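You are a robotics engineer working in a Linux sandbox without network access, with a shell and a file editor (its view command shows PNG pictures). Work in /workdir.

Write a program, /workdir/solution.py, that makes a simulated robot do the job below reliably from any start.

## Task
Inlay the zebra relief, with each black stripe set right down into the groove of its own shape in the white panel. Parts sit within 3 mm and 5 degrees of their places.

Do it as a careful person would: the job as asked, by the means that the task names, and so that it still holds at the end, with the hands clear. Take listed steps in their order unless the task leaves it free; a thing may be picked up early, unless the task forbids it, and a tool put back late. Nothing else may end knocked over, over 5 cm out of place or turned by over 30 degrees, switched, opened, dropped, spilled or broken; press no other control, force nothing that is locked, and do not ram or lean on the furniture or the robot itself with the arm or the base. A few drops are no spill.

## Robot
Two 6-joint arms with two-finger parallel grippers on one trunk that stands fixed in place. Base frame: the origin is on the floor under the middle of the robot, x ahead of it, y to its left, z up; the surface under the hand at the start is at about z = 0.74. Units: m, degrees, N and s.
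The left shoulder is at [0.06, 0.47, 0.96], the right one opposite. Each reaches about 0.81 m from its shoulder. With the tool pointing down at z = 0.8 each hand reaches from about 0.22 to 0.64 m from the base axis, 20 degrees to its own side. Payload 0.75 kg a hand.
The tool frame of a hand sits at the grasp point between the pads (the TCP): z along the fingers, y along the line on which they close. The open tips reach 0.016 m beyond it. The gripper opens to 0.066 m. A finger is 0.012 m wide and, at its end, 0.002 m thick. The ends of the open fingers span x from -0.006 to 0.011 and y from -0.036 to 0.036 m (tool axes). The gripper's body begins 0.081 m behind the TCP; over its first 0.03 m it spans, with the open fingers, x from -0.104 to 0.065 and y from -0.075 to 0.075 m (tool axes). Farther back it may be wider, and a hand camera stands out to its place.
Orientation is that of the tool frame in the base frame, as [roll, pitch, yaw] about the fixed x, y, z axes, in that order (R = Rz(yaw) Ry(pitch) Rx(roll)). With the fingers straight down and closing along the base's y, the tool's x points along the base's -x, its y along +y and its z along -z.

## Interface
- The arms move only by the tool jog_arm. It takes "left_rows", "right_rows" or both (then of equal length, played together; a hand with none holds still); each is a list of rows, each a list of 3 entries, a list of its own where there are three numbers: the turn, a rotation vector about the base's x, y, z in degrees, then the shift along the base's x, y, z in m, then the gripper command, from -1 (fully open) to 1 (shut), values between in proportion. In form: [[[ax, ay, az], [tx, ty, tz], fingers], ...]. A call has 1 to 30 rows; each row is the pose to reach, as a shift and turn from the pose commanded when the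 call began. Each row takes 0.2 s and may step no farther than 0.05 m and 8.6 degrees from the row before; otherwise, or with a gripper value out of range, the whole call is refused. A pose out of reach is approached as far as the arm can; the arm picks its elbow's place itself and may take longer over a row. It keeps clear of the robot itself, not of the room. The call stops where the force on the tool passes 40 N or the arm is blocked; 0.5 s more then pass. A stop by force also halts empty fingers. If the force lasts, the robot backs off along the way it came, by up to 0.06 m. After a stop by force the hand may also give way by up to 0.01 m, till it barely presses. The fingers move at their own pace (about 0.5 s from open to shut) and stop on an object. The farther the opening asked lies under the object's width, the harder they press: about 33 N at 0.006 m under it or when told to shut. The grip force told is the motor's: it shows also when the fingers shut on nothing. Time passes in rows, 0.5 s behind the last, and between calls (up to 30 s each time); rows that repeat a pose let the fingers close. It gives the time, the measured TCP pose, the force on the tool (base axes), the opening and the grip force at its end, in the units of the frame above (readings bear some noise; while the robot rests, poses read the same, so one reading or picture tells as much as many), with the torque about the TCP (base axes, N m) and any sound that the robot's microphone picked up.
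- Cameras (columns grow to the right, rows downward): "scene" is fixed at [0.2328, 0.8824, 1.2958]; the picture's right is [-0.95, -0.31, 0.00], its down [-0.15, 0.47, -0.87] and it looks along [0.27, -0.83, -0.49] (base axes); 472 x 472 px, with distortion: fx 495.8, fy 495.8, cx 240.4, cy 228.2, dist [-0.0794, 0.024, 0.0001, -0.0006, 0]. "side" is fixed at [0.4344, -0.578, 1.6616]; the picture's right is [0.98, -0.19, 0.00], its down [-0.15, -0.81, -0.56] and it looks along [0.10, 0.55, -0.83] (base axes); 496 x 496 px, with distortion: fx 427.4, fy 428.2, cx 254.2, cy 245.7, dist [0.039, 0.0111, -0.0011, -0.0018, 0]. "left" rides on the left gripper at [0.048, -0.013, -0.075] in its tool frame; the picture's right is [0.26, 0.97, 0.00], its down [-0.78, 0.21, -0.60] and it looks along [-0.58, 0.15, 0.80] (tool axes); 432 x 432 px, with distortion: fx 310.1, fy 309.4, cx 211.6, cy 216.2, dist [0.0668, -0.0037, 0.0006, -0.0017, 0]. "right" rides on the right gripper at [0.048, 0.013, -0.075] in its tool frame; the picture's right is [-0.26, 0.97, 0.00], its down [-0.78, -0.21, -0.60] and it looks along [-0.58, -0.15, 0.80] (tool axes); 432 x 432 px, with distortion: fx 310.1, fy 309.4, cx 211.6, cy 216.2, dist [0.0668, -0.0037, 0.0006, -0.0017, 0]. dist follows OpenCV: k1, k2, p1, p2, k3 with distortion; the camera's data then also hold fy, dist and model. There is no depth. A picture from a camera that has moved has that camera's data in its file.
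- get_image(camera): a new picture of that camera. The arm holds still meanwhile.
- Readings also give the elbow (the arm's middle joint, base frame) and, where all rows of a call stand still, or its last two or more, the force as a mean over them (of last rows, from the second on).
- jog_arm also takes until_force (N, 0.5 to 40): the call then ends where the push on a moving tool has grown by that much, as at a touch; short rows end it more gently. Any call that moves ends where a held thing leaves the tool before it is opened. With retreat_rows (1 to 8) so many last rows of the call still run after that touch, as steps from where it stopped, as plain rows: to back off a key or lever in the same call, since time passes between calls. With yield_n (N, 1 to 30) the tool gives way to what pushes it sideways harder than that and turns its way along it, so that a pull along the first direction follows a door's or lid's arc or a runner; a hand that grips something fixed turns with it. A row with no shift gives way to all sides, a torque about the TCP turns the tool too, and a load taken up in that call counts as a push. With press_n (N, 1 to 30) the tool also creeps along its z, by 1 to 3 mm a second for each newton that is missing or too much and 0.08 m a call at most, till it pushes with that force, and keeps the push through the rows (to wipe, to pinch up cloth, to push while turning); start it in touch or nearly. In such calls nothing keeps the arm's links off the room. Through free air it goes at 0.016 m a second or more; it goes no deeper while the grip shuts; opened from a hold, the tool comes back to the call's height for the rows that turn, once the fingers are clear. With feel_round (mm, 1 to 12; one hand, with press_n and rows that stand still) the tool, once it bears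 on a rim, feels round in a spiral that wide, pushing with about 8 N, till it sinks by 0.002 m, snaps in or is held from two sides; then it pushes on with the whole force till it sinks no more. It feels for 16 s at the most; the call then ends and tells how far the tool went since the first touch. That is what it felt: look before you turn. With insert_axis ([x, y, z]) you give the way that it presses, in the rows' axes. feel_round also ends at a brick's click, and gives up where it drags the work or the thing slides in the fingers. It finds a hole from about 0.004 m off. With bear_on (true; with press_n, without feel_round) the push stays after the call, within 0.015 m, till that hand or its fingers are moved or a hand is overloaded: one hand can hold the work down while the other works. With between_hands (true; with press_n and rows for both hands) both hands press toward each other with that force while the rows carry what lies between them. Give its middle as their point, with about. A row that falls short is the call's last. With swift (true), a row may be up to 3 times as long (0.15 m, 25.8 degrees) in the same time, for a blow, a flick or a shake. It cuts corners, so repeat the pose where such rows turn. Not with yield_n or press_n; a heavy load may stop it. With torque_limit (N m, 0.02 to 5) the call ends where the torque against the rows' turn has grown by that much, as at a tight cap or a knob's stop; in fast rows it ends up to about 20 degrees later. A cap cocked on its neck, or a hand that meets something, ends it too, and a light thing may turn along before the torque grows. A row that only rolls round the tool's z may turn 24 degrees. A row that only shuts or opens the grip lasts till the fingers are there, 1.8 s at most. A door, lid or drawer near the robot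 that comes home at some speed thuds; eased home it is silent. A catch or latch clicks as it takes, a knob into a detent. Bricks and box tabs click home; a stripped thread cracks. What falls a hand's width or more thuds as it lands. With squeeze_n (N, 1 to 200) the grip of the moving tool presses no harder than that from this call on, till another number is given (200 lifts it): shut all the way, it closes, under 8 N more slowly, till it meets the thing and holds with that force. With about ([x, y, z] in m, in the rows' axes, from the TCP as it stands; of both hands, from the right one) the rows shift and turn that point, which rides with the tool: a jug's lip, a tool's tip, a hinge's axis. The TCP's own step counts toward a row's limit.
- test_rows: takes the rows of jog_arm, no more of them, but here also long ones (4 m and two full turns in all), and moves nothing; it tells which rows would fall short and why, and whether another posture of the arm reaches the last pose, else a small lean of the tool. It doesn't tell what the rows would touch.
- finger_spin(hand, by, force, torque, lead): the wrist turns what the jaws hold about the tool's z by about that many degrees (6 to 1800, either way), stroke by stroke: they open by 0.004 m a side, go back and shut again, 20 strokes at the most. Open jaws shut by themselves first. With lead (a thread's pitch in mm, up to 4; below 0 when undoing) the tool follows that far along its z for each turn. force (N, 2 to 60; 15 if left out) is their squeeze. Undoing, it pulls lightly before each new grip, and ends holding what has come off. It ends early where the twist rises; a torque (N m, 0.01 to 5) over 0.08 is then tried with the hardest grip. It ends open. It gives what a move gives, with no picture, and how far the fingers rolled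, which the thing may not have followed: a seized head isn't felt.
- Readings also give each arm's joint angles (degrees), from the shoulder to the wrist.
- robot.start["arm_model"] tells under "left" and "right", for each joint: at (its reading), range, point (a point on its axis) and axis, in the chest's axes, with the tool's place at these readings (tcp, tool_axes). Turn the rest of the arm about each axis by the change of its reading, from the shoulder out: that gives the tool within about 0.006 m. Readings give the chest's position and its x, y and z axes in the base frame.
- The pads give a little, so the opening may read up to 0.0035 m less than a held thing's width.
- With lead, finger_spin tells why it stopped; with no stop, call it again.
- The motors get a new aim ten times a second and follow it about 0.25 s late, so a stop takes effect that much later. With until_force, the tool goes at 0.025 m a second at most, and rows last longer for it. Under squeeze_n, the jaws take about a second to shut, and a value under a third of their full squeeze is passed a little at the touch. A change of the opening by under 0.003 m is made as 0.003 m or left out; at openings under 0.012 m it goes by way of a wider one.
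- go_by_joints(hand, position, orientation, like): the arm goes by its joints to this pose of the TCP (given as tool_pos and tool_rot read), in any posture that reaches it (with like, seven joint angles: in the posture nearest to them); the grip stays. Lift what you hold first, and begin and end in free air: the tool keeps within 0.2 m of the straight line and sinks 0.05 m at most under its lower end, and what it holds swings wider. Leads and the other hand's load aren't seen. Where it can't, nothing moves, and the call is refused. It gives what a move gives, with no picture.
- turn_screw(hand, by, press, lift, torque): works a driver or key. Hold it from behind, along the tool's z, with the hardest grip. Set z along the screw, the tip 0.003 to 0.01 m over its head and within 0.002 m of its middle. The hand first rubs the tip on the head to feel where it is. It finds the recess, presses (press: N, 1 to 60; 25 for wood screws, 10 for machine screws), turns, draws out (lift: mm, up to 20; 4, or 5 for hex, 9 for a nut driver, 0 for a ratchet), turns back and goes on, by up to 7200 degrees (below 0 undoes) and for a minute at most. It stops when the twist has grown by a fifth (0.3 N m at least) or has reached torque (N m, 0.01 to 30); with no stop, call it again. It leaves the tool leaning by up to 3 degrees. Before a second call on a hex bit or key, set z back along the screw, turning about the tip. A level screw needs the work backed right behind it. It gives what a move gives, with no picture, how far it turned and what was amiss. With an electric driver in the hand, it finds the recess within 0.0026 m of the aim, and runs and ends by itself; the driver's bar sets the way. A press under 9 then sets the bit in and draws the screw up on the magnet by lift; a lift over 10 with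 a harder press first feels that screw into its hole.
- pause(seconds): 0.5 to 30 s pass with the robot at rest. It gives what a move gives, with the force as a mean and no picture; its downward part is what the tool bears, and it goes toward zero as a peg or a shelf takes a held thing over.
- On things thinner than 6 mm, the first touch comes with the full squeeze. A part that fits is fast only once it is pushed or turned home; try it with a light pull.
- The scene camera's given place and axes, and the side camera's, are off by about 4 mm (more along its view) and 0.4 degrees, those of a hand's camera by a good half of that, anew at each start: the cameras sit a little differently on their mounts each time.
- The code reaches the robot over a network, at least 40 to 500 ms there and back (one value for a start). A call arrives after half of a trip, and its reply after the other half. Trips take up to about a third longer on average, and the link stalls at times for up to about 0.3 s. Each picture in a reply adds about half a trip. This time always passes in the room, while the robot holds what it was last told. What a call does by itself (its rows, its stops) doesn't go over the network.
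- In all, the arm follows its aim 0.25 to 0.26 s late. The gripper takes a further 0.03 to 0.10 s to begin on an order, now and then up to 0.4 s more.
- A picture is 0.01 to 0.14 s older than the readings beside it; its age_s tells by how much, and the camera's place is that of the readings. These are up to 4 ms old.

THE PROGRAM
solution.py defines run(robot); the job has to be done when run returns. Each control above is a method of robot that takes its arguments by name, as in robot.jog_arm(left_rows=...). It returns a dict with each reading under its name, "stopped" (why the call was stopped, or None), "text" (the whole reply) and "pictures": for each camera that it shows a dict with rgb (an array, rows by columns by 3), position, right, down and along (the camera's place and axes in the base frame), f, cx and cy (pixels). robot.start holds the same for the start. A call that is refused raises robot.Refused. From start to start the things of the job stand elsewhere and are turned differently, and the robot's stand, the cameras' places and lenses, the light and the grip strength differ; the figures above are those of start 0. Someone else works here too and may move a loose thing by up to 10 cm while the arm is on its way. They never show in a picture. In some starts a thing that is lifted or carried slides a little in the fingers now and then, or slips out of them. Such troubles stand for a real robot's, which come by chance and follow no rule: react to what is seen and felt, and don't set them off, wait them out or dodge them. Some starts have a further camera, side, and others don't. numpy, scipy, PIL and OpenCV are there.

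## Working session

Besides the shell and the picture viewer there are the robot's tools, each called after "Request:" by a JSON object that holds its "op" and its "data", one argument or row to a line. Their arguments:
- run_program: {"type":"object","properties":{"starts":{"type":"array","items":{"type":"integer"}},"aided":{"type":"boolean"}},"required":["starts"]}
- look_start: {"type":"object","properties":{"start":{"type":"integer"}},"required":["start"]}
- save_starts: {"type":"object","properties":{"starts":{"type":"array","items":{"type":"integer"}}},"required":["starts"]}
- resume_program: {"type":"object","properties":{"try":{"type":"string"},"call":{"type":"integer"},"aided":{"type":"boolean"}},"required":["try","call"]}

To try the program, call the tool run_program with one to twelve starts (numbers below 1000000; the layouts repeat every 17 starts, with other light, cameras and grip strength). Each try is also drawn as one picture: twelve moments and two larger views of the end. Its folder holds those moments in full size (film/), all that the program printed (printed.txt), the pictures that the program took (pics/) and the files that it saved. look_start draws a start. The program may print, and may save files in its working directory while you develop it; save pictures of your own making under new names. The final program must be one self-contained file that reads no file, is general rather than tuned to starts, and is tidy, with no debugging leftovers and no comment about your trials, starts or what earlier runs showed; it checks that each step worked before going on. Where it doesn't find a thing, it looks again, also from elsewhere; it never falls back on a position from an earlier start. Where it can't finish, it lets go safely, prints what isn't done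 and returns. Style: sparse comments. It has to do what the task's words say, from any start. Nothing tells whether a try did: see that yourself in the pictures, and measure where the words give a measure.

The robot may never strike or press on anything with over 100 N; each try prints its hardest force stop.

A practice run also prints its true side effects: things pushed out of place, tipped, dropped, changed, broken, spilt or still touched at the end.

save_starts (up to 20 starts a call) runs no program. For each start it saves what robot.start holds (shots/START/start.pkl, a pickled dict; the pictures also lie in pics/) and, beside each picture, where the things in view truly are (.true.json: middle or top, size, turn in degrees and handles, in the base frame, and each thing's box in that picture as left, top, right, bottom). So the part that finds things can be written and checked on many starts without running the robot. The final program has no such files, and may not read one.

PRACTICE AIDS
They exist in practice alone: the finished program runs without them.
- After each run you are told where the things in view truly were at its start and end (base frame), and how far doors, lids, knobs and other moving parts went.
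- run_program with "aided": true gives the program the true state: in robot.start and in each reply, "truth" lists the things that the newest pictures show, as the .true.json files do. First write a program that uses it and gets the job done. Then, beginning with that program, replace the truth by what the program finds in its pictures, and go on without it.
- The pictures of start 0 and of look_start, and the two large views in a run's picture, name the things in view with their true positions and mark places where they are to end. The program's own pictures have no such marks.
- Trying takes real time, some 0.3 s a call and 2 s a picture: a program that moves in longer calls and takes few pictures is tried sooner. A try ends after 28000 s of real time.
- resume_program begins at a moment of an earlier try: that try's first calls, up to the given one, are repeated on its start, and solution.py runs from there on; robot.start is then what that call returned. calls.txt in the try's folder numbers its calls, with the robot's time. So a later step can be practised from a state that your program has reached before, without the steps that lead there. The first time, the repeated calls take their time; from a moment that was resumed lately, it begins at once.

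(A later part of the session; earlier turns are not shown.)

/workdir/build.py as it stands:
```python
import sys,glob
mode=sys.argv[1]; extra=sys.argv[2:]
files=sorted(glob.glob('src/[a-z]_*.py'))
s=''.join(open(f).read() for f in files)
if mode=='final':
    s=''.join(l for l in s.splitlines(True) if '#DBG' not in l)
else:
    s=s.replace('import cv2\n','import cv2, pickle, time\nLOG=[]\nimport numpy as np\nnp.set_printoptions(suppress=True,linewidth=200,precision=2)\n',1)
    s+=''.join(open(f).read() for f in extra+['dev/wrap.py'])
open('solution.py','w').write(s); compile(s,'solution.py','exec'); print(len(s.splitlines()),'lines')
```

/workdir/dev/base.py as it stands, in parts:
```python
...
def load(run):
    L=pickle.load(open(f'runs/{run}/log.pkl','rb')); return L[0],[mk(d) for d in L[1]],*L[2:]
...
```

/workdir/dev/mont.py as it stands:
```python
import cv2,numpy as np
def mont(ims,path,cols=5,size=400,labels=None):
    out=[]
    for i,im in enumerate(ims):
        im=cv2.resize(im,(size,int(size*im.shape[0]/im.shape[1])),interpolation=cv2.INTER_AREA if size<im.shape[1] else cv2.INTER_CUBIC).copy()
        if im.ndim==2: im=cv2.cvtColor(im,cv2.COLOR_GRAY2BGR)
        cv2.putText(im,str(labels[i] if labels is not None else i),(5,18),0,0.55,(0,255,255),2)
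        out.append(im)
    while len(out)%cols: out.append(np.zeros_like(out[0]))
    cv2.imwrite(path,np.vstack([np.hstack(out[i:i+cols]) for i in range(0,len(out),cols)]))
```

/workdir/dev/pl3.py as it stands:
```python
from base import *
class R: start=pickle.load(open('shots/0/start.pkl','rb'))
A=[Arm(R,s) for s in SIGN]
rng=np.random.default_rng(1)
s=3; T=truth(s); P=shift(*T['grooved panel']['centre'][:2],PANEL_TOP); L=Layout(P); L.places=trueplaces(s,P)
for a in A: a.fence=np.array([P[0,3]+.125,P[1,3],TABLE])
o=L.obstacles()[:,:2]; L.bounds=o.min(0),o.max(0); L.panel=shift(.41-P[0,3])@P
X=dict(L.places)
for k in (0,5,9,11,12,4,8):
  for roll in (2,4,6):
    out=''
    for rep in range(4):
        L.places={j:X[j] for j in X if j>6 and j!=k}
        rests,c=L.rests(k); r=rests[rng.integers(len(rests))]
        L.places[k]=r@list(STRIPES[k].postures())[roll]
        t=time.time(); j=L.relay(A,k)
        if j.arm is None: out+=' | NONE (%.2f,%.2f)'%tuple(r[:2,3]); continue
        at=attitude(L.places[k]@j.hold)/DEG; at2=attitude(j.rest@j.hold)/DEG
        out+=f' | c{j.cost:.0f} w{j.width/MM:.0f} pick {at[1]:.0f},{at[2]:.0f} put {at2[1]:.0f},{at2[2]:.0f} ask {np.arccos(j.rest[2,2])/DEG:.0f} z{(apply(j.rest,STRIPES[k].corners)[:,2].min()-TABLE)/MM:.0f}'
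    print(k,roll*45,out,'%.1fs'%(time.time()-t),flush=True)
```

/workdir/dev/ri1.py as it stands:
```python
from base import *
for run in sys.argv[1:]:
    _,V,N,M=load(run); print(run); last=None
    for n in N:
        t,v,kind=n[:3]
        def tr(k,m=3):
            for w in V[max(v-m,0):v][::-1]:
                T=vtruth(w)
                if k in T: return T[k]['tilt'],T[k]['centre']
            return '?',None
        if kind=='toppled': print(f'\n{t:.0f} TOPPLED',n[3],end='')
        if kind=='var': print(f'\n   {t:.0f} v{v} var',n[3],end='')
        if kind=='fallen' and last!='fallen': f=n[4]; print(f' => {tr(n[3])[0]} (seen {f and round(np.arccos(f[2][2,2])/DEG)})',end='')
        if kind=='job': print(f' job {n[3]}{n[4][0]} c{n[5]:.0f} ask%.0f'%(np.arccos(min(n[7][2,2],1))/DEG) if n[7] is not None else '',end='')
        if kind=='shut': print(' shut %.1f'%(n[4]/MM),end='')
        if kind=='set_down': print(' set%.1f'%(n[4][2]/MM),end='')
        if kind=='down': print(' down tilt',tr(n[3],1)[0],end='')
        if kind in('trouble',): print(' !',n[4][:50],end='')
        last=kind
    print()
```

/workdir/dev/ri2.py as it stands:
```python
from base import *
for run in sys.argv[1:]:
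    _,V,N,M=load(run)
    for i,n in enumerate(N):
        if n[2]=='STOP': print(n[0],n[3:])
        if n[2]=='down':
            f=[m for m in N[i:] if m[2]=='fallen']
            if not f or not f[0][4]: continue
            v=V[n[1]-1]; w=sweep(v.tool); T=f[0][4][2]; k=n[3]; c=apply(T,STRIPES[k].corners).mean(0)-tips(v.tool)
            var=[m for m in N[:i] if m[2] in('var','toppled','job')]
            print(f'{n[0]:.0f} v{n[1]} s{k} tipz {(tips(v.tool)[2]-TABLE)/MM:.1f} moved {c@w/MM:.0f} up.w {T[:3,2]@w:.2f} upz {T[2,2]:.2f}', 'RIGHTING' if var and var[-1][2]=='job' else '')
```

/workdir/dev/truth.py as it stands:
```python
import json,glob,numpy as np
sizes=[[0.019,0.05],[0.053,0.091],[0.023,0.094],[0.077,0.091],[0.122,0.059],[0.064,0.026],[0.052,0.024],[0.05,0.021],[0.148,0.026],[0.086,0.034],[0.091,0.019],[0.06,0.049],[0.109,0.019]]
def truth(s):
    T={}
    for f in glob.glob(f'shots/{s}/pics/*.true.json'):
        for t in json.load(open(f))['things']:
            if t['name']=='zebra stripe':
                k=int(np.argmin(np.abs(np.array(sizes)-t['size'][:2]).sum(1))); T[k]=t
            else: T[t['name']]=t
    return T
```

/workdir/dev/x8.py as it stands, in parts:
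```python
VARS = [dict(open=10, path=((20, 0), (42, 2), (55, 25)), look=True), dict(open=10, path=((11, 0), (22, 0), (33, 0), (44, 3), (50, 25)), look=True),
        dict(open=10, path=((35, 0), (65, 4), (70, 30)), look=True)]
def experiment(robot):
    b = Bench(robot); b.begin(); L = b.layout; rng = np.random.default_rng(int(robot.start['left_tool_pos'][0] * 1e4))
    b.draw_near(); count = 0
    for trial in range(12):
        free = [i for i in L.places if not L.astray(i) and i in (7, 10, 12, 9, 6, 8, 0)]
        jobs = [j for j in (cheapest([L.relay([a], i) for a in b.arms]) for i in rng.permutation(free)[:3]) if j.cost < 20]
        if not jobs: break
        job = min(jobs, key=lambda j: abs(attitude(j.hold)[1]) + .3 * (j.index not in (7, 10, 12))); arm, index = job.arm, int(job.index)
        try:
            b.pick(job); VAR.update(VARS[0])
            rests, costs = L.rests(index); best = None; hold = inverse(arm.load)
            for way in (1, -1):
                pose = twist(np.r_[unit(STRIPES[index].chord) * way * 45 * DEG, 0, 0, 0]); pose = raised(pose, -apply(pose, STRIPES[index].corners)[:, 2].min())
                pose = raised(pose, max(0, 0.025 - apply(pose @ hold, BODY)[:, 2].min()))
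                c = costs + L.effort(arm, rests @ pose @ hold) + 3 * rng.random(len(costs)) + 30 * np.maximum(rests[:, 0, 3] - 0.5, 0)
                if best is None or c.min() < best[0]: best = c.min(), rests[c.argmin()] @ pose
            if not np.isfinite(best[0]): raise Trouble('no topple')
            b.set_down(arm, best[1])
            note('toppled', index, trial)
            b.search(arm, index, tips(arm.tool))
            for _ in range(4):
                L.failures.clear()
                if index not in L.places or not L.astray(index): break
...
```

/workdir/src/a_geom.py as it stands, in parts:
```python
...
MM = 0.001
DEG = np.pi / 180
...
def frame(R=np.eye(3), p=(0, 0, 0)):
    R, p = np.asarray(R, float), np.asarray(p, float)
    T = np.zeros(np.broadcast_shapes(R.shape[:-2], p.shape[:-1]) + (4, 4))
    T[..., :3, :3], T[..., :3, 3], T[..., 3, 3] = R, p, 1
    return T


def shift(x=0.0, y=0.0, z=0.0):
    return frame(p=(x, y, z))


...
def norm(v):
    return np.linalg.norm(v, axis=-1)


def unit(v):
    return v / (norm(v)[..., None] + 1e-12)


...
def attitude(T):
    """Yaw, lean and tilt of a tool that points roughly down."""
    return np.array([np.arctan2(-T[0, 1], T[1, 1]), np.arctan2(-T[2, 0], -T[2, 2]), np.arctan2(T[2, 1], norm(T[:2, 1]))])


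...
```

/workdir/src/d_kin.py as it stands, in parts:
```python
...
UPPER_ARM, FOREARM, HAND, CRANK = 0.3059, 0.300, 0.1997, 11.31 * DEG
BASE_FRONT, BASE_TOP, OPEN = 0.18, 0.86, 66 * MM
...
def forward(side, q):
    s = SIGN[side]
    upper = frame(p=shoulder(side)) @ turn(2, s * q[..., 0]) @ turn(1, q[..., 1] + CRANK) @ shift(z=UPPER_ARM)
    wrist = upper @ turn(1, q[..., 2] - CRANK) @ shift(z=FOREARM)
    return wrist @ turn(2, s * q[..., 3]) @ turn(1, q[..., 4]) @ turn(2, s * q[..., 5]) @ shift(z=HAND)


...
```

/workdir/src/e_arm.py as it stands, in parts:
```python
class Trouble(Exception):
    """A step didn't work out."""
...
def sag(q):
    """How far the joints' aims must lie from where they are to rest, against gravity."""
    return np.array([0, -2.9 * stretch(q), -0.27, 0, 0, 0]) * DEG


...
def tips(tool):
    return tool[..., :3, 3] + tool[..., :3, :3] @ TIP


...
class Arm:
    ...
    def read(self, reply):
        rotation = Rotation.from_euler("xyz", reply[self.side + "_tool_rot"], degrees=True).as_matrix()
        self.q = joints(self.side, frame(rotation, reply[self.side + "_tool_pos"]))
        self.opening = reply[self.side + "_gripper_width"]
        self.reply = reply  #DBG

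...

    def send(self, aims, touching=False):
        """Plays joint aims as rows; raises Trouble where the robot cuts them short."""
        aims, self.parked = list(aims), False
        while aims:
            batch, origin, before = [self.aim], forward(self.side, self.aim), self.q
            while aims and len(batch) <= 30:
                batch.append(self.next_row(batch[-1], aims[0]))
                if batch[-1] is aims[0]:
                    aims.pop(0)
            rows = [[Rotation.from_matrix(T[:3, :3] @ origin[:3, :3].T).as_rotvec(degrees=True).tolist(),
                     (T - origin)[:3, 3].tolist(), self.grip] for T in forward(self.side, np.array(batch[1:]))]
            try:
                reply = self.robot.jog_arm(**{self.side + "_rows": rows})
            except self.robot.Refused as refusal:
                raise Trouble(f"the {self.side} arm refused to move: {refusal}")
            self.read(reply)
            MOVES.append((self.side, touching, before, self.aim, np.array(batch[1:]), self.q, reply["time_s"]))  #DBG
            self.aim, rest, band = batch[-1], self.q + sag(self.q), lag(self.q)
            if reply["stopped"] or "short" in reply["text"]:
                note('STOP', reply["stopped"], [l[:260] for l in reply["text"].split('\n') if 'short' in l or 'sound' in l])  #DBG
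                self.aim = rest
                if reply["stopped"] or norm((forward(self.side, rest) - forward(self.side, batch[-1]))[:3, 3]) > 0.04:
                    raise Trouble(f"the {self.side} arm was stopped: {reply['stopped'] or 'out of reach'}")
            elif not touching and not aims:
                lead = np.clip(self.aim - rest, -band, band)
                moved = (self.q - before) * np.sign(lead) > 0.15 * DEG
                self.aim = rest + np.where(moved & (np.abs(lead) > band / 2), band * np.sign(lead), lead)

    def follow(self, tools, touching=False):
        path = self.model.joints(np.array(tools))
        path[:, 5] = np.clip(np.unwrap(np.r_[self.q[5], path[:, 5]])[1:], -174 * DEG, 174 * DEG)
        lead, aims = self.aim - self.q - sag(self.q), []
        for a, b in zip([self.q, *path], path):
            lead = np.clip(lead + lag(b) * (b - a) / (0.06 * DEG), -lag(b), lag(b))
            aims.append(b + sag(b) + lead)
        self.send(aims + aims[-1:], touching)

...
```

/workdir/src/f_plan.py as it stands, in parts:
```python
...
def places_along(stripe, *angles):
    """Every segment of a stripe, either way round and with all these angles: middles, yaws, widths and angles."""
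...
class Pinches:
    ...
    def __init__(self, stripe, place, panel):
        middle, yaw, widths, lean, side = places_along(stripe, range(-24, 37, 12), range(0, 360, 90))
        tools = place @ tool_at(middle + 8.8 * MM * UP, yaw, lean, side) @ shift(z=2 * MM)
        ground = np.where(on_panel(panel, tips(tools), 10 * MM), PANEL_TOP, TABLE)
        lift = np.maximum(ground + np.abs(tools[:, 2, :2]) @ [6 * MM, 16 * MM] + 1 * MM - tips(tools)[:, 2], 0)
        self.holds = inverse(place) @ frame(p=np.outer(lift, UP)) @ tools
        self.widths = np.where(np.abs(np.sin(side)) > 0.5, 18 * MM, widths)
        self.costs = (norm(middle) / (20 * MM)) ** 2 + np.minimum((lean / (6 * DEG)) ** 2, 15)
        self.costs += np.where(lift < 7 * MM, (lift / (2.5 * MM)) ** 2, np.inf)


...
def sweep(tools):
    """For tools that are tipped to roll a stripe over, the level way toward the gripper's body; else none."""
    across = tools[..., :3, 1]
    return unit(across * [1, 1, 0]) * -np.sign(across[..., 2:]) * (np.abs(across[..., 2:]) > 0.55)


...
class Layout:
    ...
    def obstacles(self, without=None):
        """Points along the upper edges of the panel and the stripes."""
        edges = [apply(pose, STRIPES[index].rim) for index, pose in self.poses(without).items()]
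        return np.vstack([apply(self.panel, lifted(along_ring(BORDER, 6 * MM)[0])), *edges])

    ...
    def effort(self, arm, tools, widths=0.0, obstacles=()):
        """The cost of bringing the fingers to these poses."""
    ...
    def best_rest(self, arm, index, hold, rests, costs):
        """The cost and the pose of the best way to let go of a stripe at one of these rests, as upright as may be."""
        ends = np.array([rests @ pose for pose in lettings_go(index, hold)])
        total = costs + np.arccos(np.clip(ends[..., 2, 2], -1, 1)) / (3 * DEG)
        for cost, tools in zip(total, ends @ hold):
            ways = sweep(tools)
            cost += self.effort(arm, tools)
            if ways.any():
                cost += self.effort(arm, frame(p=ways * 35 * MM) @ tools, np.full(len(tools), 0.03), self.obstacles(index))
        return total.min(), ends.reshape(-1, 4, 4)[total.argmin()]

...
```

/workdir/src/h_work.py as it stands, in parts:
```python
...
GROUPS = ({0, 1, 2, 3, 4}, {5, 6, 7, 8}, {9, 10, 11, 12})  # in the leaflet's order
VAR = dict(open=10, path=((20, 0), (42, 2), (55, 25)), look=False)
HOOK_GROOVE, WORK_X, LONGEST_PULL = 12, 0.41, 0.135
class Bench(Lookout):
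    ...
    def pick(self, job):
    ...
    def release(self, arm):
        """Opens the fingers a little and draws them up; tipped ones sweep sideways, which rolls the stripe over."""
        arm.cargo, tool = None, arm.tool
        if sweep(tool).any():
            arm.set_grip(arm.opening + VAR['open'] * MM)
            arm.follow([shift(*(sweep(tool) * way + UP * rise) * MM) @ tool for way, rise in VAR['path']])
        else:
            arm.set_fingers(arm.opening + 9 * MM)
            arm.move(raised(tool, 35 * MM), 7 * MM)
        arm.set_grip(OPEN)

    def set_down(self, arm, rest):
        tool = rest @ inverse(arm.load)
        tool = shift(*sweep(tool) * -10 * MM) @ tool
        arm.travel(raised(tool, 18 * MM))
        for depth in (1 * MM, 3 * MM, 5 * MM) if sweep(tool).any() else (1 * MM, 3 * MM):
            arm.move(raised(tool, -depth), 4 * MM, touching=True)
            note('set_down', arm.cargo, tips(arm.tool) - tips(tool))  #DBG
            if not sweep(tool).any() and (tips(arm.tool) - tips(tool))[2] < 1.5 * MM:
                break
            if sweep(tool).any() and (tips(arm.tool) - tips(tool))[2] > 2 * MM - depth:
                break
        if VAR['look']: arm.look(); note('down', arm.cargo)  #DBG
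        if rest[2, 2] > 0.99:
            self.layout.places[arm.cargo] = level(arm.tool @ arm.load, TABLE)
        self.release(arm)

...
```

```bash
cd /workdir; cat > dev/st2.py <<'E'
from base import *
for run in sorted(r[5:] for r in glob.glob('runs/01[3-9]_*')+glob.glob('runs/0[2-9]*')):
    try: _,V,N,M=load(run)
    except Exception: continue
    for n in N:
        if n[2]=='STOP' and n[4] and 'short' in n[4][0]:
            m=[m for m in M if m[-1]==n[0]][0]; side=m[0]; T=forward(side,m[5]); G=forward(side,m[4][0]); E=forward(side,m[4][-1])
            w=lambda T:T[:3,3]-HAND*T[:3,2]
            print(run,n[0],side,n[4][0][55:130],'\n    tip',(tips(T)*1000).round(),'wrist',(w(T)*1000).round(),'att',(attitude(T)/DEG).round(),'q',(m[5]/DEG).round(),'row1 wrist',(w(G)*1000).round(),len(m[4]))
E
python dev/st2.py | cut -c1-220 | tail -30
```

```text
015_start106 701.5 left n: row 29 (row 29: the arm can't take that pose from this posture; short by 
    tip [314. 332. 804.] wrist [ 234.  375. 1000.] att [-48.  24.   9.] q [ 29.  -2. 152.   1.   4. -23.] row1 wrist [ 301.  268. 1002.] 30
016_start110 595.3 right an: row 2 (row 2: joint 2 at its end (1 is at the shoulder); short by 0.021 
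    tip [453. -22. 801.] wrist [ 470.  -28. 1016.] att [-44.  -4.  -2.] q [47. 71. 17.  4. 94. 91.] row1 wrist [ 466.  -25. 1022.] 5
018_start120 114.5 right an: row 1 (row 1: the arm would meet the robot's body; short by 0.004 m and 
    tip [ 334. -179.  754.] wrist [220. -77. 907.] att [-133.    0.   45.] q [  68.   41.  101.  -47.   66. -128.] row1 wrist [219. -77. 906.] 3
018_start120 115.8 right an: row 1 (row 1: the arm would meet the robot's body; short by 0.021 m and 
    tip [ 334. -177.  754.] wrist [219. -76. 906.] att [-133.   -1.   45.] q [  68.   41.  101.  -47.   66. -128.] row1 wrist [205. -61. 911.] 4
018_start120 116.6 right an: row 1 (row 1: the arm would meet the robot's body; short by 0.022 m and 
    tip [ 335. -178.  756.] wrist [220. -76. 907.] att [-133.   -1.   46.] q [  68.   41.  101.  -47.   66. -128.] row1 wrist [204. -61. 910.] 4
018_start122 1317.8 left n: row 1 (row 1: the arm would meet the robot's body; short by 0.012 m and  
    tip [300. 339. 778.] wrist [170. 263. 934.] att [-63.  -2.  44.] q [ 62.  19. 146. -74.  46.  67.] row1 wrist [170. 263. 951.] 13
018_start122 1318.5 left n: row 1 (row 1: the arm would meet the robot's body; short by 0.021 m and  
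    tip [300. 339. 778.] wrist [170. 263. 934.] att [-63.  -2.  44.] q [ 62.  19. 146. -74.  46.  67.] row1 wrist [154. 250. 934.] 4
```

View /workdir/runs/018_start120/film.png

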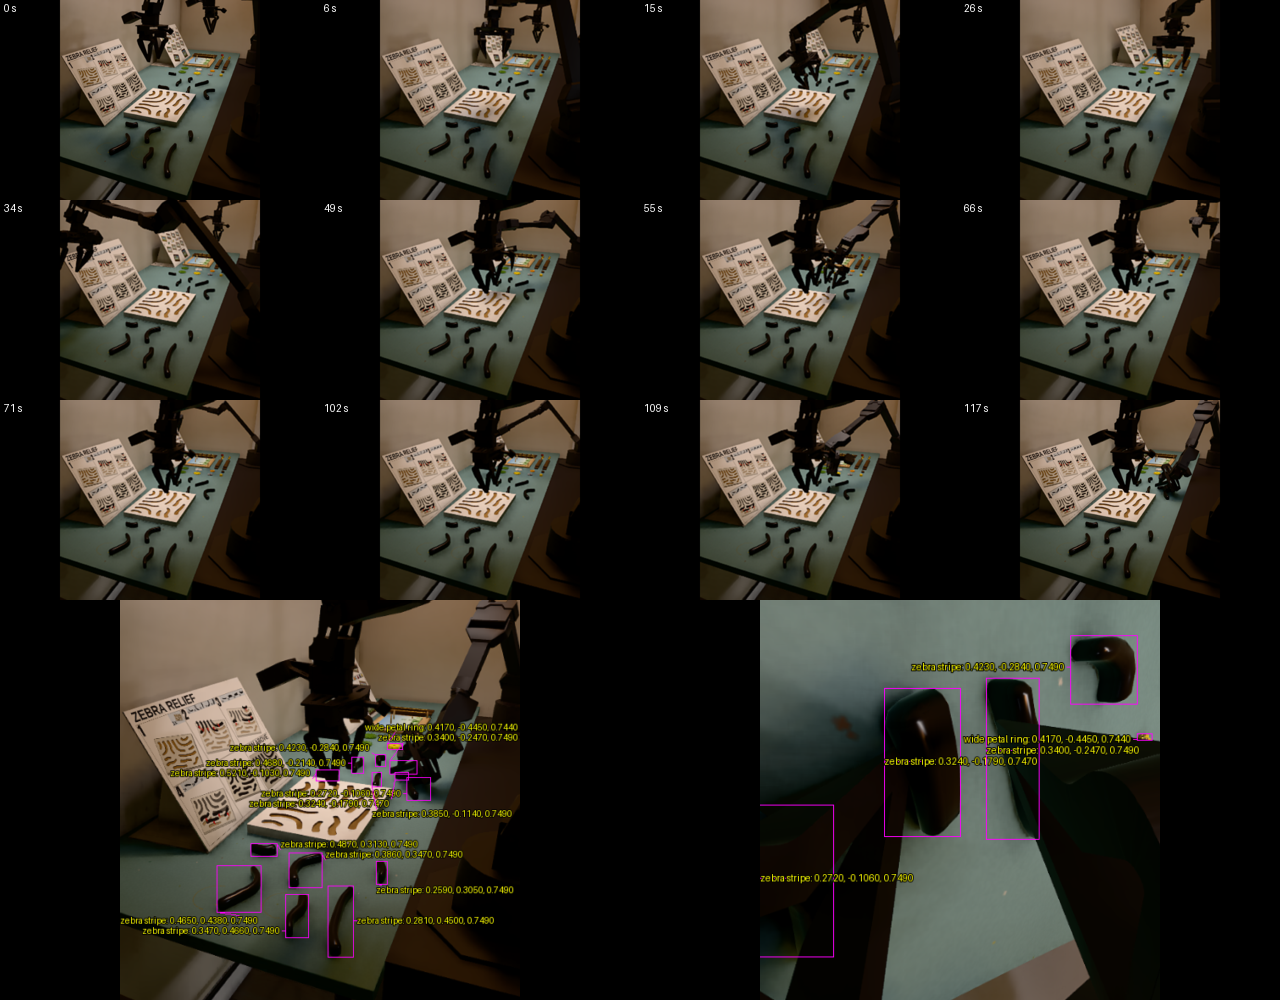

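```bash
cd /workdir; cat > dev/st3.py <<'E'
from base import *
W=[]
for run in sorted(r[5:] for r in glob.glob('runs/01[3-9]_*')):
    try: L=pickle.load(open(f'runs/{run}/log.pkl','rb')); M=L[3]
    except Exception: continue
    for m in M:
        T=forward(m[0],m[4]); w=T[:,:3,3]-HAND*T[:,:3,2]; W.append(np.c_[w,np.abs(T[:,2,1])])
W=np.vstack(W); print(len(W))
for y0 in np.arange(0,.5,.06):
    print('|y| %.2f'%y0,end=': ')
    for z0 in np.arange(.88,1.15,.03):
        m=(abs(W[:,1])>=y0)&(abs(W[:,1])<y0+.06)&(W[:,2]>=z0)&(W[:,2]<z0+.03)
        print('z%.2f:%s'%(z0,'%.3f'%W[m,0].min() if m.any() else '  -  '),end=' ')
    print()
E
python dev/st3.py
```

```text
Traceback (most recent call last):
  File "/workdir/dev/st3.py", line 7, in <module>
    T=forward(m[0],m[4]); w=T[:,:3,3]-HAND*T[:,:3,2]; W.append(np.c_[w,np.abs(T[:,2,1])])
              ~^^^
TypeError: 'float' object is not subscriptable
```

```bash
cd /workdir; sed -i "s/runs\/01\[3-9\]_/runs\/01[5-9]_/" dev/st3.py; python dev/st3.py
```

```text
40573
|y| 0.00: z0.88:  -   z0.91:0.187 z0.94:0.174 z0.97:0.184 z1.00:0.183 z1.03:0.199 z1.06:0.192 z1.09:0.119 z1.12:0.134 
|y| 0.06: z0.88:0.183 z0.91:0.152 z0.94:0.163 z0.97:0.166 z1.00:0.175 z1.03:0.211 z1.06:0.235 z1.09:0.256 z1.12:0.214 
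|y| 0.12: z0.88:0.167 z0.91:0.138 z0.94:0.164 z0.97:0.164 z1.00:0.166 z1.03:0.214 z1.06:0.216 z1.09:0.226 z1.12:0.237 
|y| 0.18: z0.88:0.209 z0.91:0.175 z0.94:0.123 z0.97:0.196 z1.00:0.196 z1.03:0.216 z1.06:0.214 z1.09:0.223 z1.12:0.230 
|y| 0.24: z0.88:0.220 z0.91:0.154 z0.94:0.170 z0.97:0.177 z1.00:0.189 z1.03:0.259 z1.06:0.233 z1.09:0.254 z1.12:0.221 
|y| 0.30: z0.88:0.191 z0.91:0.177 z0.94:0.177 z0.97:0.280 z1.00:0.185 z1.03:0.204 z1.06:0.221 z1.09:0.283 z1.12:0.230 
|y| 0.36: z0.88:0.255 z0.91:0.251 z0.94:0.258 z0.97:0.253 z1.00:0.230 z1.03:0.255 z1.06:0.234 z1.09:0.244 z1.12:0.247 
|y| 0.42: z0.88:0.261 z0.91:0.247 z0.94:0.289 z0.97:0.289 z1.00:0.268 z1.03:0.281 z1.06:0.297 z1.09:0.281 z1.12:0.252 
|y| 0.48: z0.88:0.346 z0.91:0.322 z0.94:0.369 z0.97:0.286 z1.00:0.276 z1.03:0.402 z1.06:0.360 z1.09:0.294 z1.12:0.267 
```

```bash
cd /workdir; python - <<'E'
p='src/e_arm.py'; s=open(p).read()
s=s.replace('''    def send(self, aims, touching=False):
        """Plays joint aims as rows; raises Trouble where the robot cuts them short."""''','''    def jog(self, rows):
        try:
            reply = self.robot.jog_arm(**{self.side + "_rows": rows})
        except self.robot.Refused as refusal:
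            raise Trouble(f"the {self.side} arm refused to move: {refusal}")
        self.read(reply)
        return reply

    def send(self, aims, touching=False, shut_rows=0):
        """Plays joint aims as rows; raises Trouble where the robot cuts them short."""''')
s=s.replace('''                     (T - origin)[:3, 3].tolist(), self.grip] for T in forward(self.side, np.array(batch[1:]))]
            try:
                reply = self.robot.jog_arm(**{self.side + "_rows": rows})
            except self.robot.Refused as refusal:
                raise Trouble(f"the {self.side} arm refused to move: {refusal}")
            self.read(reply)
''','''                     (T - origin)[:3, 3].tolist(), 1.0 if row < shut_rows else self.grip]
                    for row, T in enumerate(forward(self.side, np.array(batch[1:])))]
            reply = self.jog(rows)
''')
s=s.replace('''                    raise Trouble(f"the {self.side} arm was stopped: {reply['stopped'] or 'out of reach'}")
''','''                    if "robot's body" in reply["text"]:
                        self.jog([[[0, 0, 0], [0.03, 0, 0.03], self.grip]] * 2)
                        self.aim = self.q + sag(self.q)
                    raise Trouble(f"the {self.side} arm was stopped: {reply['stopped'] or 'out of reach'}")
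''')
s=s.replace("def follow(self, tools, touching=False):","def follow(self, tools, touching=False, shut_rows=0):").replace("self.send(aims + aims[-1:], touching)","self.send(aims + aims[-1:], touching, shut_rows)")
open(p,'w').write(s)
p='src/h_work.py'; s=open(p).read()
s=s.replace("for way, rise in VAR['path']])","for way, rise in VAR['path']], shut_rows=VAR['keep'])")
s=s.replace("sweep(tool) * -10 * MM","sweep(tool) * -25 * MM")
s=s.replace("(1 * MM, 3 * MM, 5 * MM) if","VAR['depths'] if").replace("look=False)","look=False, keep=2, depths=(1 * MM, 3 * MM))")
open(p,'w').write(s)
p='src/f_plan.py'; s=open(p).read()
s=s.replace('''                cost += self.effort(arm, frame(p=ways * 35 * MM) @ tools, np.full(len(tools), 0.03), self.obstacles(index))
''','''                for way in (-25 * MM, 35 * MM):
                    swept = frame(p=ways * way) @ tools
                    cost += self.effort(arm, swept, np.full(len(tools), 0.03), self.obstacles(index)) / 2
                    cost[swept[:, 0, 3] - HAND * swept[:, 0, 2] < BASE_FRONT + 0.08] = np.inf
''')
open(p,'w').write(s)
p='dev/x8.py'; s=open(p).read()
s=s[s.index('def experiment'):]
s='''VARS = [dict(open=10, path=((15, 0), (30, 0), (45, 0), (60, 4), (65, 25)), look=True, keep=2, depths=(1 * MM, 3 * MM)),
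        dict(open=10, path=((25, 0), (50, 0), (70, 4), (75, 25)), look=True, keep=1, depths=(1 * MM, 3 * MM)),
        dict(open=5, path=((10, 0), (20, 0), (30, 0), (40, 0), (50, 3), (60, 25)), look=True, keep=2, depths=(1 * MM, 3 * MM))]
'''+s.replace("for trial in range(12)","for trial in range(10)").replace("(7, 10, 12, 9, 6, 8, 0)","(7, 10, 12, 6, 0)").replace("c = costs + L.effort(arm, rests @ pose @ hold)","c = costs + 99 * ((rests @ pose @ hold @ shift(z=-HAND))[:, 0, 3] < .3) + L.effort(arm, rests @ pose @ hold)").replace("b.pick(job); VAR.update(VARS[0])","b.pick(job); VAR.update(VARS[0], keep=0)")
open(p,'w').write(s)
E
python build.py dbg dev/x8.py
```

```text
1607 lines
```

Request:
{"op": "run_program", "data": {
  "starts": [122],
  "aided": true
}}

```text
start 122: the program ran to its end; ended at 1648 s after 808 calls; force stops 0; side effects: none; picture: runs/019_start122/film.png
truly, at the start (base frame, m): zebra stripe middle [0.533, 0.255, 0.749], turned -103.0 degrees; zebra stripe middle [0.436, 0.297, 0.749], turned 17.0 degrees; zebra stripe middle [0.523, -0.242, 0.749], turned -8.0 degrees; zebra stripe middle [0.536, 0.354, 0.749], turned -42.0 degrees; zebra stripe middle [0.313, -0.197, 0.749], turned 92.0 degrees; zebra stripe middle [0.426, -0.344, 0.749], turned 86.0 degrees; zebra stripe middle [0.595, -0.197, 0.749], turned -68.0 degrees; zebra stripe middle [0.379, 0.322, 0.749], turned 74.0 degrees; zebra stripe middle [0.29, 0.286, 0.749], turned 77.0 degrees; zebra stripe middle [0.394, 0.441, 0.749], turned 86.0 degrees; zebra stripe middle [0.436, -0.191, 0.749], turned -82.0 degrees; zebra stripe middle [0.685, -0.163, 0.749], turned 24.0 degrees; zebra stripe middle [0.377, -0.196, 0.749], turned 85.0 degrees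; grooved panel middle [0.492, 0.055, 0.751], turned -90.0 degrees; zebra leaflet middle [0.727, 0.117, 0.873], turned -90.0 degrees
truly, at the end (base frame, m): zebra stripe middle [0.533, 0.255, 0.749], turned -103.0 degrees; zebra stripe middle [0.436, 0.297, 0.749], turned 17.0 degrees; zebra stripe middle [0.523, -0.242, 0.749], turned -8.0 degrees; zebra stripe middle [0.536, 0.354, 0.749], turned -42.0 degrees; zebra stripe middle [0.313, -0.196, 0.749], turned 92.0 degrees; zebra stripe middle [0.428, -0.347, 0.749], turned 85.0 degrees; zebra stripe middle [0.595, -0.197, 0.749], turned -68.0 degrees; zebra stripe middle [0.487, 0.453, 0.75], turned 10.0 degrees; zebra stripe middle [0.29, 0.286, 0.749], turned 77.0 degrees; zebra stripe middle [0.394, 0.441, 0.749], turned 86.0 degrees; zebra stripe middle [0.445, -0.223, 0.749], turned -29.0 degrees; zebra stripe middle [0.685, -0.163, 0.749], turned 24.0 degrees; zebra stripe middle [0.342, -0.29, 0.747], turned 94.0 degrees; small petal ring middle [0.382, -0.5, 0.744], turned -90.0 degrees; wide petal ring middle [0.467, -0.495, 0.744], turned -90.0 degrees; calyx middle [0.567, -0.49, 0.744], turned -90.0 degrees
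Setback: the fingers didn't get hold of stripe 10.
```

```bash
cd /workdir; python dev/ri1.py 019_start122 | cut -c1-170;  python dev/ri2.py 019_start122
```

```text
019_start122
 shut 13.3 set-1.1 set-3.0 down tilt 45
144 TOPPLED 7 => 90 (seen 86)
   167 v34 var 0 job 7l c34 ask90 shut 17.3 set-0.4 down tilt 87 => 90 (seen 90)
   215 v41 var 1 job 7l c34 ask90 shut 17.3 set0.0 down tilt 93 => 90 (seen 88)
   256 v48 var 2 job 7l c34 ask90 shut 17.3 set-1.1 down tilt 93 => 90 (seen 77)
   302 v55 var 0 job 7l c34 ask90 shut 17.3 set-0.7 down tilt 93 => 90 (seen 79) shut 12.2 set-2.5 set-2.7 down tilt 45
372 TOPPLED 12 => 90 (seen 80)
   394 v70 var 1 job 12r c25 ask45 shut 17.6 set-2.3 set-3.3 down tilt 55 => 90 (seen 89)
   441 v77 var 2 job 12r c25 ask45 shut 17.3 set0.4 set-1.1 down tilt 48 => 90 (seen 92)
   489 v84 var 0 job 12r c25 ask45 shut 16.9 set-1.1 set-1.2 down tilt 50 => 90 (seen 82)
   533 v91 var 1 job 12r c25 ask45 shut 16.9 set-1.1 set-2.0 down tilt 49 => 90 (seen 82) shut 11.9 set-0.5 set-3.0 down tilt 45
606 TOPPLED 10 => 90 (seen 83)
   631 v106 var 2 job 10r c23 ask45 shut 17.3 set-0.9 set-1.1 down tilt 43 => 0 (seen 0) shut 12.2 set0.4 set-3.3 down tilt 45
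697 TOPPLED 10 => 90 (seen 88)
   721 v118 var 0 job 10r c23 ask45 shut 17.3 set-0.5 set-1.3 down tilt 46 => 0 (seen 0) shut 11.9 set1.7 down tilt 45
783 TOPPLED 10 => 180 (seen 171)
   805 v130 var 1 job 10r c54 ask135 shut 11.5 set0.7 set-1.2 down tilt 135 => 90 (seen 82)
   865 v137 var 2 job 10r c23 ask45 shut 17.6 set-0.8 set-0.9 down tilt 54 => 90 (seen 83)
   923 v144 var 0 job 10r c23 ask45 shut 17.3 set2.3 down tilt 49 => 90 (seen 85)
   977 v151 var 1 job 10r c23 ask45 shut 17.3 set1.5 down tilt 47 => 0 (seen 0) shut 12.2 set-2.8 set-3.5 down tilt 45
1048 TOPPLED 10 => 90 (seen 77)
   1073 v163 var 2 job 10r c23 ask45 shut 17.6 set-0.2 set-1.1 down tilt 53 => 90 (seen 85)
   1124 v170 var 0 job 10r c23 ask45 shut 17.3 set-0.6 set-0.9 down tilt 50 => 90 (seen 83)
   1172 v177 var 1 job 10r c23 ask45 shut 16.9 set-0.5 set-0.9 down tilt 49 => 90 (seen 83)
   1224 v184 var 2 job 10r c23 ask45 shut 17.3 set-0.9 set-1.0 down tilt 46 => 0 (seen 1) shut 11.9 set-0.0 set-2.9 down tilt 44
1294 TOPPLED 10 => 90 (seen 85)
   1318 v196 var 0 job 10r c23 ask45 shut 17.3 set-0.4 set-1.2 down tilt 45 => 0 (seen 0) shut 11.9 set1.6 down tilt 44
1379 TOPPLED 10 => 0 (seen 1) shut 11.9 set-2.1 set-2.6 down tilt 45
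1413 TOPPLED 10 => 90 (seen 83)
   1434 v213 var 1 job 10r c23 ask45 shut 17.3 set-1.0 set-1.0 down tilt 50 => 55 (seen 46)
   1479 v220 var 2 job 10r c23 ask45 shut 10.8 ! the fingers didn't get hold of stripe 10 => 0 (seen 0) shut 11.9 set-0.5 set-2.6 down tilt 44
1531 TOPPLED 10 => 90 (seen 83)
   1558 v231 var 0 job 10r c23 ask45 shut 17.6 set1.1 down tilt 52 => 90 (seen 90)
   1607 v238 var 1 job 10r c24 ask45 shut 17.3 set-0.3 set-1.0 down tilt 49 => 0 (seen 3)
143 v28 s7 tipz 10.4 moved 12 up.w 0.98 upz 0.08 
188 v35 s7 tipz 4.3 moved 0 up.w 0.00 upz 0.00 RIGHTING
232 v42 s7 tipz 3.6 moved 0 up.w 0.00 upz 0.03 RIGHTING
276 v49 s7 tipz 4.1 moved 0 up.w 0.00 upz 0.22 RIGHTING
320 v56 s7 tipz 3.4 moved 0 up.w 0.00 upz 0.18 RIGHTING
370 v64 s12 tipz 11.5 moved 13 up.w 0.97 upz 0.18 RIGHTING
416 v71 s12 tipz 9.0 moved -5 up.w -1.00 upz 0.01 RIGHTING
458 v78 s12 tipz 10.8 moved 6 up.w -1.00 upz -0.04 RIGHTING
506 v85 s12 tipz 11.3 moved 10 up.w -0.99 upz 0.13 RIGHTING
551 v92 s12 tipz 10.6 moved 5 up.w -0.99 upz 0.13 RIGHTING
604 v100 s10 tipz 12.5 moved 11 up.w 0.96 upz 0.13 RIGHTING
653 v107 s10 tipz 12.1 moved 18 up.w -0.00 upz 1.00 RIGHTING
696 v112 s10 tipz 12.0 moved 70 up.w 0.99 upz 0.03 RIGHTING
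745 v119 s10 tipz 11.7 moved 24 up.w 0.01 upz 1.00 RIGHTING
781 v124 s10 tipz 17.3 moved 36 up.w 0.16 upz -0.99 RIGHTING
838 v131 s10 tipz 11.5 moved 15 up.w -0.99 upz 0.15 RIGHTING
895 v138 s10 tipz 12.1 moved 0 up.w -0.99 upz 0.13 RIGHTING
952 v145 s10 tipz 13.8 moved 6 up.w -0.99 upz 0.10 RIGHTING
1007 v152 s10 tipz 14.0 moved 16 up.w 0.00 upz 1.00 RIGHTING
1046 v157 s10 tipz 11.8 moved 13 up.w 0.95 upz 0.22 RIGHTING
1097 v164 s10 tipz 11.6 moved 4 up.w -0.99 upz 0.08 RIGHTING
1148 v171 s10 tipz 12.0 moved 9 up.w -0.99 upz 0.12 RIGHTING
1198 v178 s10 tipz 11.6 moved 13 up.w -0.99 upz 0.12 RIGHTING
1250 v185 s10 tipz 11.8 moved 19 up.w 0.01 upz 1.00 RIGHTING
1292 v190 s10 tipz 12.6 moved 14 up.w 0.96 upz 0.09 RIGHTING
1341 v197 s10 tipz 11.8 moved 30 up.w -0.00 upz 1.00 RIGHTING
1377 v202 s10 tipz 17.0 moved -6 up.w 0.01 upz 1.00 RIGHTING
1411 v207 s10 tipz 12.7 moved 11 up.w 0.96 upz 0.13 
1456 v214 s10 tipz 12.3 moved -0 up.w -0.72 upz 0.69 RIGHTING
1529 v225 s10 tipz 12.9 moved 13 up.w 0.95 upz 0.11 RIGHTING
1581 v232 s10 tipz 12.9 moved 10 up.w -1.00 upz 0.00 RIGHTING
1633 v239 s10 tipz 10.1 moved 15 up.w 0.06 upz 1.00 RIGHTING
```

```bash
cd /workdir; python - <<'E'
p='src/f_plan.py'; s=open(p).read()
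s=s.replace("places_along(stripe, range(-24, 37, 12), range(0, 360, 90))","places_along(stripe, range(-30, 43, 6), range(0, 360, 90))")
s=s.replace("yaw, lean, side) @ shift(z=2 * MM)","yaw, lean, side) @ shift(z=4.5 * MM)")
s=s.replace("+ 1 * MM - tips(tools)[:, 2], 0)","+ 0.5 * MM - tips(tools)[:, 2], 0)")
s=s.replace("""        self.costs = (norm(middle) / (20 * MM)) ** 2 + np.minimum((lean / (6 * DEG)) ** 2, 15)
        self.costs += np.where(lift < 7 * MM, (lift / (2.5 * MM)) ** 2, np.inf)
""","""        slant = self.holds[:, :3, 2] @ unit(stripe.chord)
        self.costs = (norm(middle) / (20 * MM)) ** 2 + np.minimum((slant / (4 * DEG)) ** 2, 15)
        self.costs += np.where(lift < 8 * MM, (lift / (3 * MM)) ** 2, np.inf)
""")
s=s.replace("for way in (-25 * MM, 35 * MM):","for way in (-30 * MM, 45 * MM):")
open(p,'w').write(s)
p='src/h_work.py'; s=open(p).read()
s=s.replace("sweep(tool) * -25 * MM","sweep(tool) * -30 * MM")
open(p,'w').write(s)
p='dev/x8.py'; s=open(p).read()
s=s[s.index('def experiment'):]
s='''VARS = [dict(open=10, path=((45, 0), (80, 6), (85, 30)), look=True, keep=1, depths=(1 * MM, 3 * MM)),
        dict(open=10, path=((30, 0), (60, 0), (85, 8), (85, 30)), look=True, keep=2, depths=(1 * MM, 3 * MM)),
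        dict(open=16, path=((45, 0), (80, 6), (85, 30)), look=True, keep=1, depths=(1 * MM,))]
'''+s.replace("VAR.update(VARS[0], keep=0)","VAR.update(VARS[0], keep=0, path=((15, 0), (30, 0), (45, 4), (50, 25)))").replace("for trial in range(10)","for trial in range(9)").replace("+ .3 * (j.index not in (7, 10, 12))","+ .3 * (j.index != (7, 12, 10, 6)[trial % 4])").replace("rng.permutation(free)[:3]","free")
open(p,'w').write(s)
E
python dev/pl3.py | cut -c1-200 | head -9; python build.py dbg dev/x8.py
```

```text
0 90  | c56 w18 pick 38,-0 put 38,-0 ask 90 z0 | c21 w18 pick 2,-0 put 2,-45 ask 45 z0 | c52 w18 pick 34,0 put 34,0 ask 90 z0 | c33 w18 pick -8,0 put -8,45 ask 45 z0 1.4s
0 180  | c69 w13 pick 0,-0 put -0,0 ask nan z0 | c53 w13 pick 0,-0 put 8,-44 ask 135 z0 | c81 w15 pick 36,-0 put 12,39 ask 135 z0 | c68 w10 pick -24,-0 put -3,41 ask 135 z0 1.4s
0 270  | c35 w18 pick 2,0 put 2,-45 ask 45 z0 | c35 w18 pick 2,0 put 2,-45 ask 45 z0 | c29 w18 pick -4,0 put -4,-45 ask 45 z0 | c23 w18 pick 2,0 put 2,-45 ask 45 z0 1.8s
5 90  | c25 w18 pick 3,0 put 3,45 ask 45 z0 | NONE (0.65,-0.04) | c26 w18 pick -3,-0 put -3,-45 ask 45 z0 | c26 w18 pick 3,0 put 3,45 ask 45 z0 1.3s
5 180  | NONE (0.61,-0.02) | c71 w10 pick 30,-0 put 2,37 ask 135 z0 | c56 w12 pick 0,-0 put 10,-44 ask 135 z0 | c55 w12 pick 0,-0 put 10,-44 ask 135 z0 1.2s
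1608 lines/workdir/dev/pl3.py:19: RuntimeWarning: invalid value encountered in arccos
  out+=f' | c{j.cost:.0f} w{j.width/MM:.0f} pick {at[1]:.0f},{at[2]:.0f} put {at2[1]:.0f},{at2[2]:.0f} ask {np.arccos(j.rest[2,2])/DEG:.0f} z{(apply(j.rest,STRIPES[k].corners)[:,2].min()-TABLE)/MM:.0f}'
Traceback (most recent call last):
  File "/workdir/dev/pl3.py", line 16, in <module>
    t=time.time(); j=L.relay(A,k)
                     ~~~~~~~^^^^^
  File "<string>", line 1019, in relay
  File "<string>", line 1026, in best_rest
IndexError: too many indices for array: array is 1-dimensional, but 2 were indexed
```

Request:
{"op": "run_program", "data": {
  "starts": [122],
  "aided": true
}}

```text
start 122: the program ran to its end; ended at 990 s after 475 calls; force stops 0; side effects: none; picture: runs/020_start122/film.png
truly, at the start (base frame, m): zebra stripe middle [0.533, 0.255, 0.749], turned -103.0 degrees; zebra stripe middle [0.436, 0.297, 0.749], turned 17.0 degrees; zebra stripe middle [0.523, -0.242, 0.749], turned -8.0 degrees; zebra stripe middle [0.536, 0.354, 0.749], turned -42.0 degrees; zebra stripe middle [0.313, -0.197, 0.749], turned 92.0 degrees; zebra stripe middle [0.426, -0.344, 0.749], turned 86.0 degrees; zebra stripe middle [0.595, -0.197, 0.749], turned -68.0 degrees; zebra stripe middle [0.379, 0.322, 0.749], turned 74.0 degrees; zebra stripe middle [0.29, 0.286, 0.749], turned 77.0 degrees; zebra stripe middle [0.394, 0.441, 0.749], turned 86.0 degrees; zebra stripe middle [0.436, -0.191, 0.749], turned -82.0 degrees; zebra stripe middle [0.685, -0.163, 0.749], turned 24.0 degrees; zebra stripe middle [0.377, -0.196, 0.749], turned 85.0 degrees; grooved panel middle [0.492, 0.055, 0.751], turned -90.0 degrees; zebra leaflet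 middle [0.727, 0.117, 0.873], turned -90.0 degrees
truly, at the end (base frame, m): zebra stripe middle [0.533, 0.255, 0.749], turned -103.0 degrees; zebra stripe middle [0.436, 0.297, 0.749], turned 17.0 degrees; zebra stripe middle [0.523, -0.241, 0.749], turned -8.0 degrees; zebra stripe middle [0.536, 0.354, 0.749], turned -42.0 degrees; zebra stripe middle [0.312, -0.196, 0.749], turned 91.0 degrees; zebra stripe middle [0.427, -0.345, 0.749], turned 85.0 degrees; zebra stripe middle [0.431, -0.131, 0.749], turned -29.0 degrees; zebra stripe middle [0.493, 0.435, 0.749], turned 1.0 degrees; zebra stripe middle [0.29, 0.286, 0.749], turned 77.0 degrees; zebra stripe middle [0.394, 0.441, 0.749], turned 86.0 degrees; zebra stripe middle [0.357, -0.3, 0.749], turned 30.0 degrees; zebra stripe middle [0.685, -0.163, 0.749], turned 24.0 degrees; zebra stripe middle [0.549, -0.319, 0.749], turned -180.0 degrees; flower heart middle [0.312, -0.505, 0.747], turned -90.0 degrees; small petal ring middle [0.382, -0.5, 0.744], turned -90.0 degrees; flower heart middle [0.312, -0.585, 0.747], turned -90.0 degrees
```

```bash
cd /workdir; python dev/ri1.py 020_start122 | cut -c1-170;  python dev/ri2.py 020_start122 | awk '{printf "%s %s m%s w%s; ", $1,$3,$7,$9}'
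```

```text
020_start122
 shut 13.3 set-0.9 set-2.1 down tilt 45
141 TOPPLED 7 => 90 (seen 89)
   164 v34 var 0 job 7l c23 ask45 shut 18.0 set0.9 set-0.6 down tilt 53 => 90 (seen 86)
   218 v41 var 1 job 7l c23 ask45 shut 17.3 set-0.5 set-0.5 down tilt 45 => 0 (seen 1) shut 12.2 set-1.1 set-3.1 down tilt 44
287 TOPPLED 12 => 90 (seen 90)
   310 v53 var 2 job 12r c25 ask45 shut 17.3 set-1.1 down tilt 45 => 0 (seen 1) shut 11.9 set-2.8 set-3.3 down tilt 44
375 TOPPLED 10 => 90 (seen 80)
   398 v65 var 0 job 10r c22 ask45 shut 17.6 set-0.9 set-1.5 down tilt 54 => 0 (seen 1) shut 13.7 set0.3 set-1.5 down tilt 45
468 TOPPLED 6 => 90 (seen 83)
   490 v77 var 1 job 6r c23 ask45 shut 17.3 set1.0 down tilt 48 => 0 (seen 1) shut 13.3 set-0.8 set-3.3 down tilt 45
559 TOPPLED 7 => 90 (seen 84)
   584 v89 var 2 job 7l c23 ask45 shut 17.3 set-0.5 down tilt 42 => 0 (seen 1) shut 12.2 set-2.4 set-3.0 down tilt 45
644 TOPPLED 12 => 90 (seen 86)
   668 v101 var 0 job 12r c25 ask45 shut 16.9 set-1.0 set-1.2 down tilt 48 => 0 (seen 0) shut 12.6 set0.1 set-1.3 down tilt 45
739 TOPPLED 10 => 90 (seen 85)
   761 v113 var 1 job 10r c23 ask45 shut 17.6 set-1.0 set-1.9 down tilt 51 => 0 (seen 0) shut 13.7 set0.1 set-0.8 down tilt 45
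828 TOPPLED 6 => 90 (seen 77)
   854 v125 var 2 job 6r c23 ask45 shut 17.3 set2.0 down tilt 45 => 0 (seen 2) shut 13.3 set-1.9 set-2.4 down tilt 45
923 TOPPLED 7 => 90 (seen 80)
   950 v137 var 0 job 7l c22 ask45 shut 17.3 set0.2 set-0.9 down tilt 44 => 0 (seen 1)
140 s7 m13 w0.98; 190 s7 m-6 w-1.00; 239 s7 m63 w0.01; 285 s12 m13 w0.99; 331 s12 m24 w-0.02; 373 s10 m13 w0.96; 425 s10 m24 w0.02; 466 s6 m11 w0.99; 514 s6 m54 w0.01; 558 s7 m12 w0.98; 607 s7 m21 w0.00; 643 s12 m12 w0.97; 692 s12 m21 w0.01; 737 s10 m11 w0.95; 784 s10 m46 w0.00; 826 s6 m10 w0.97; 879 s6 m18 w0.03; 921 s7 m16 w0.98; 974 s7 m29 w0.02; 
```

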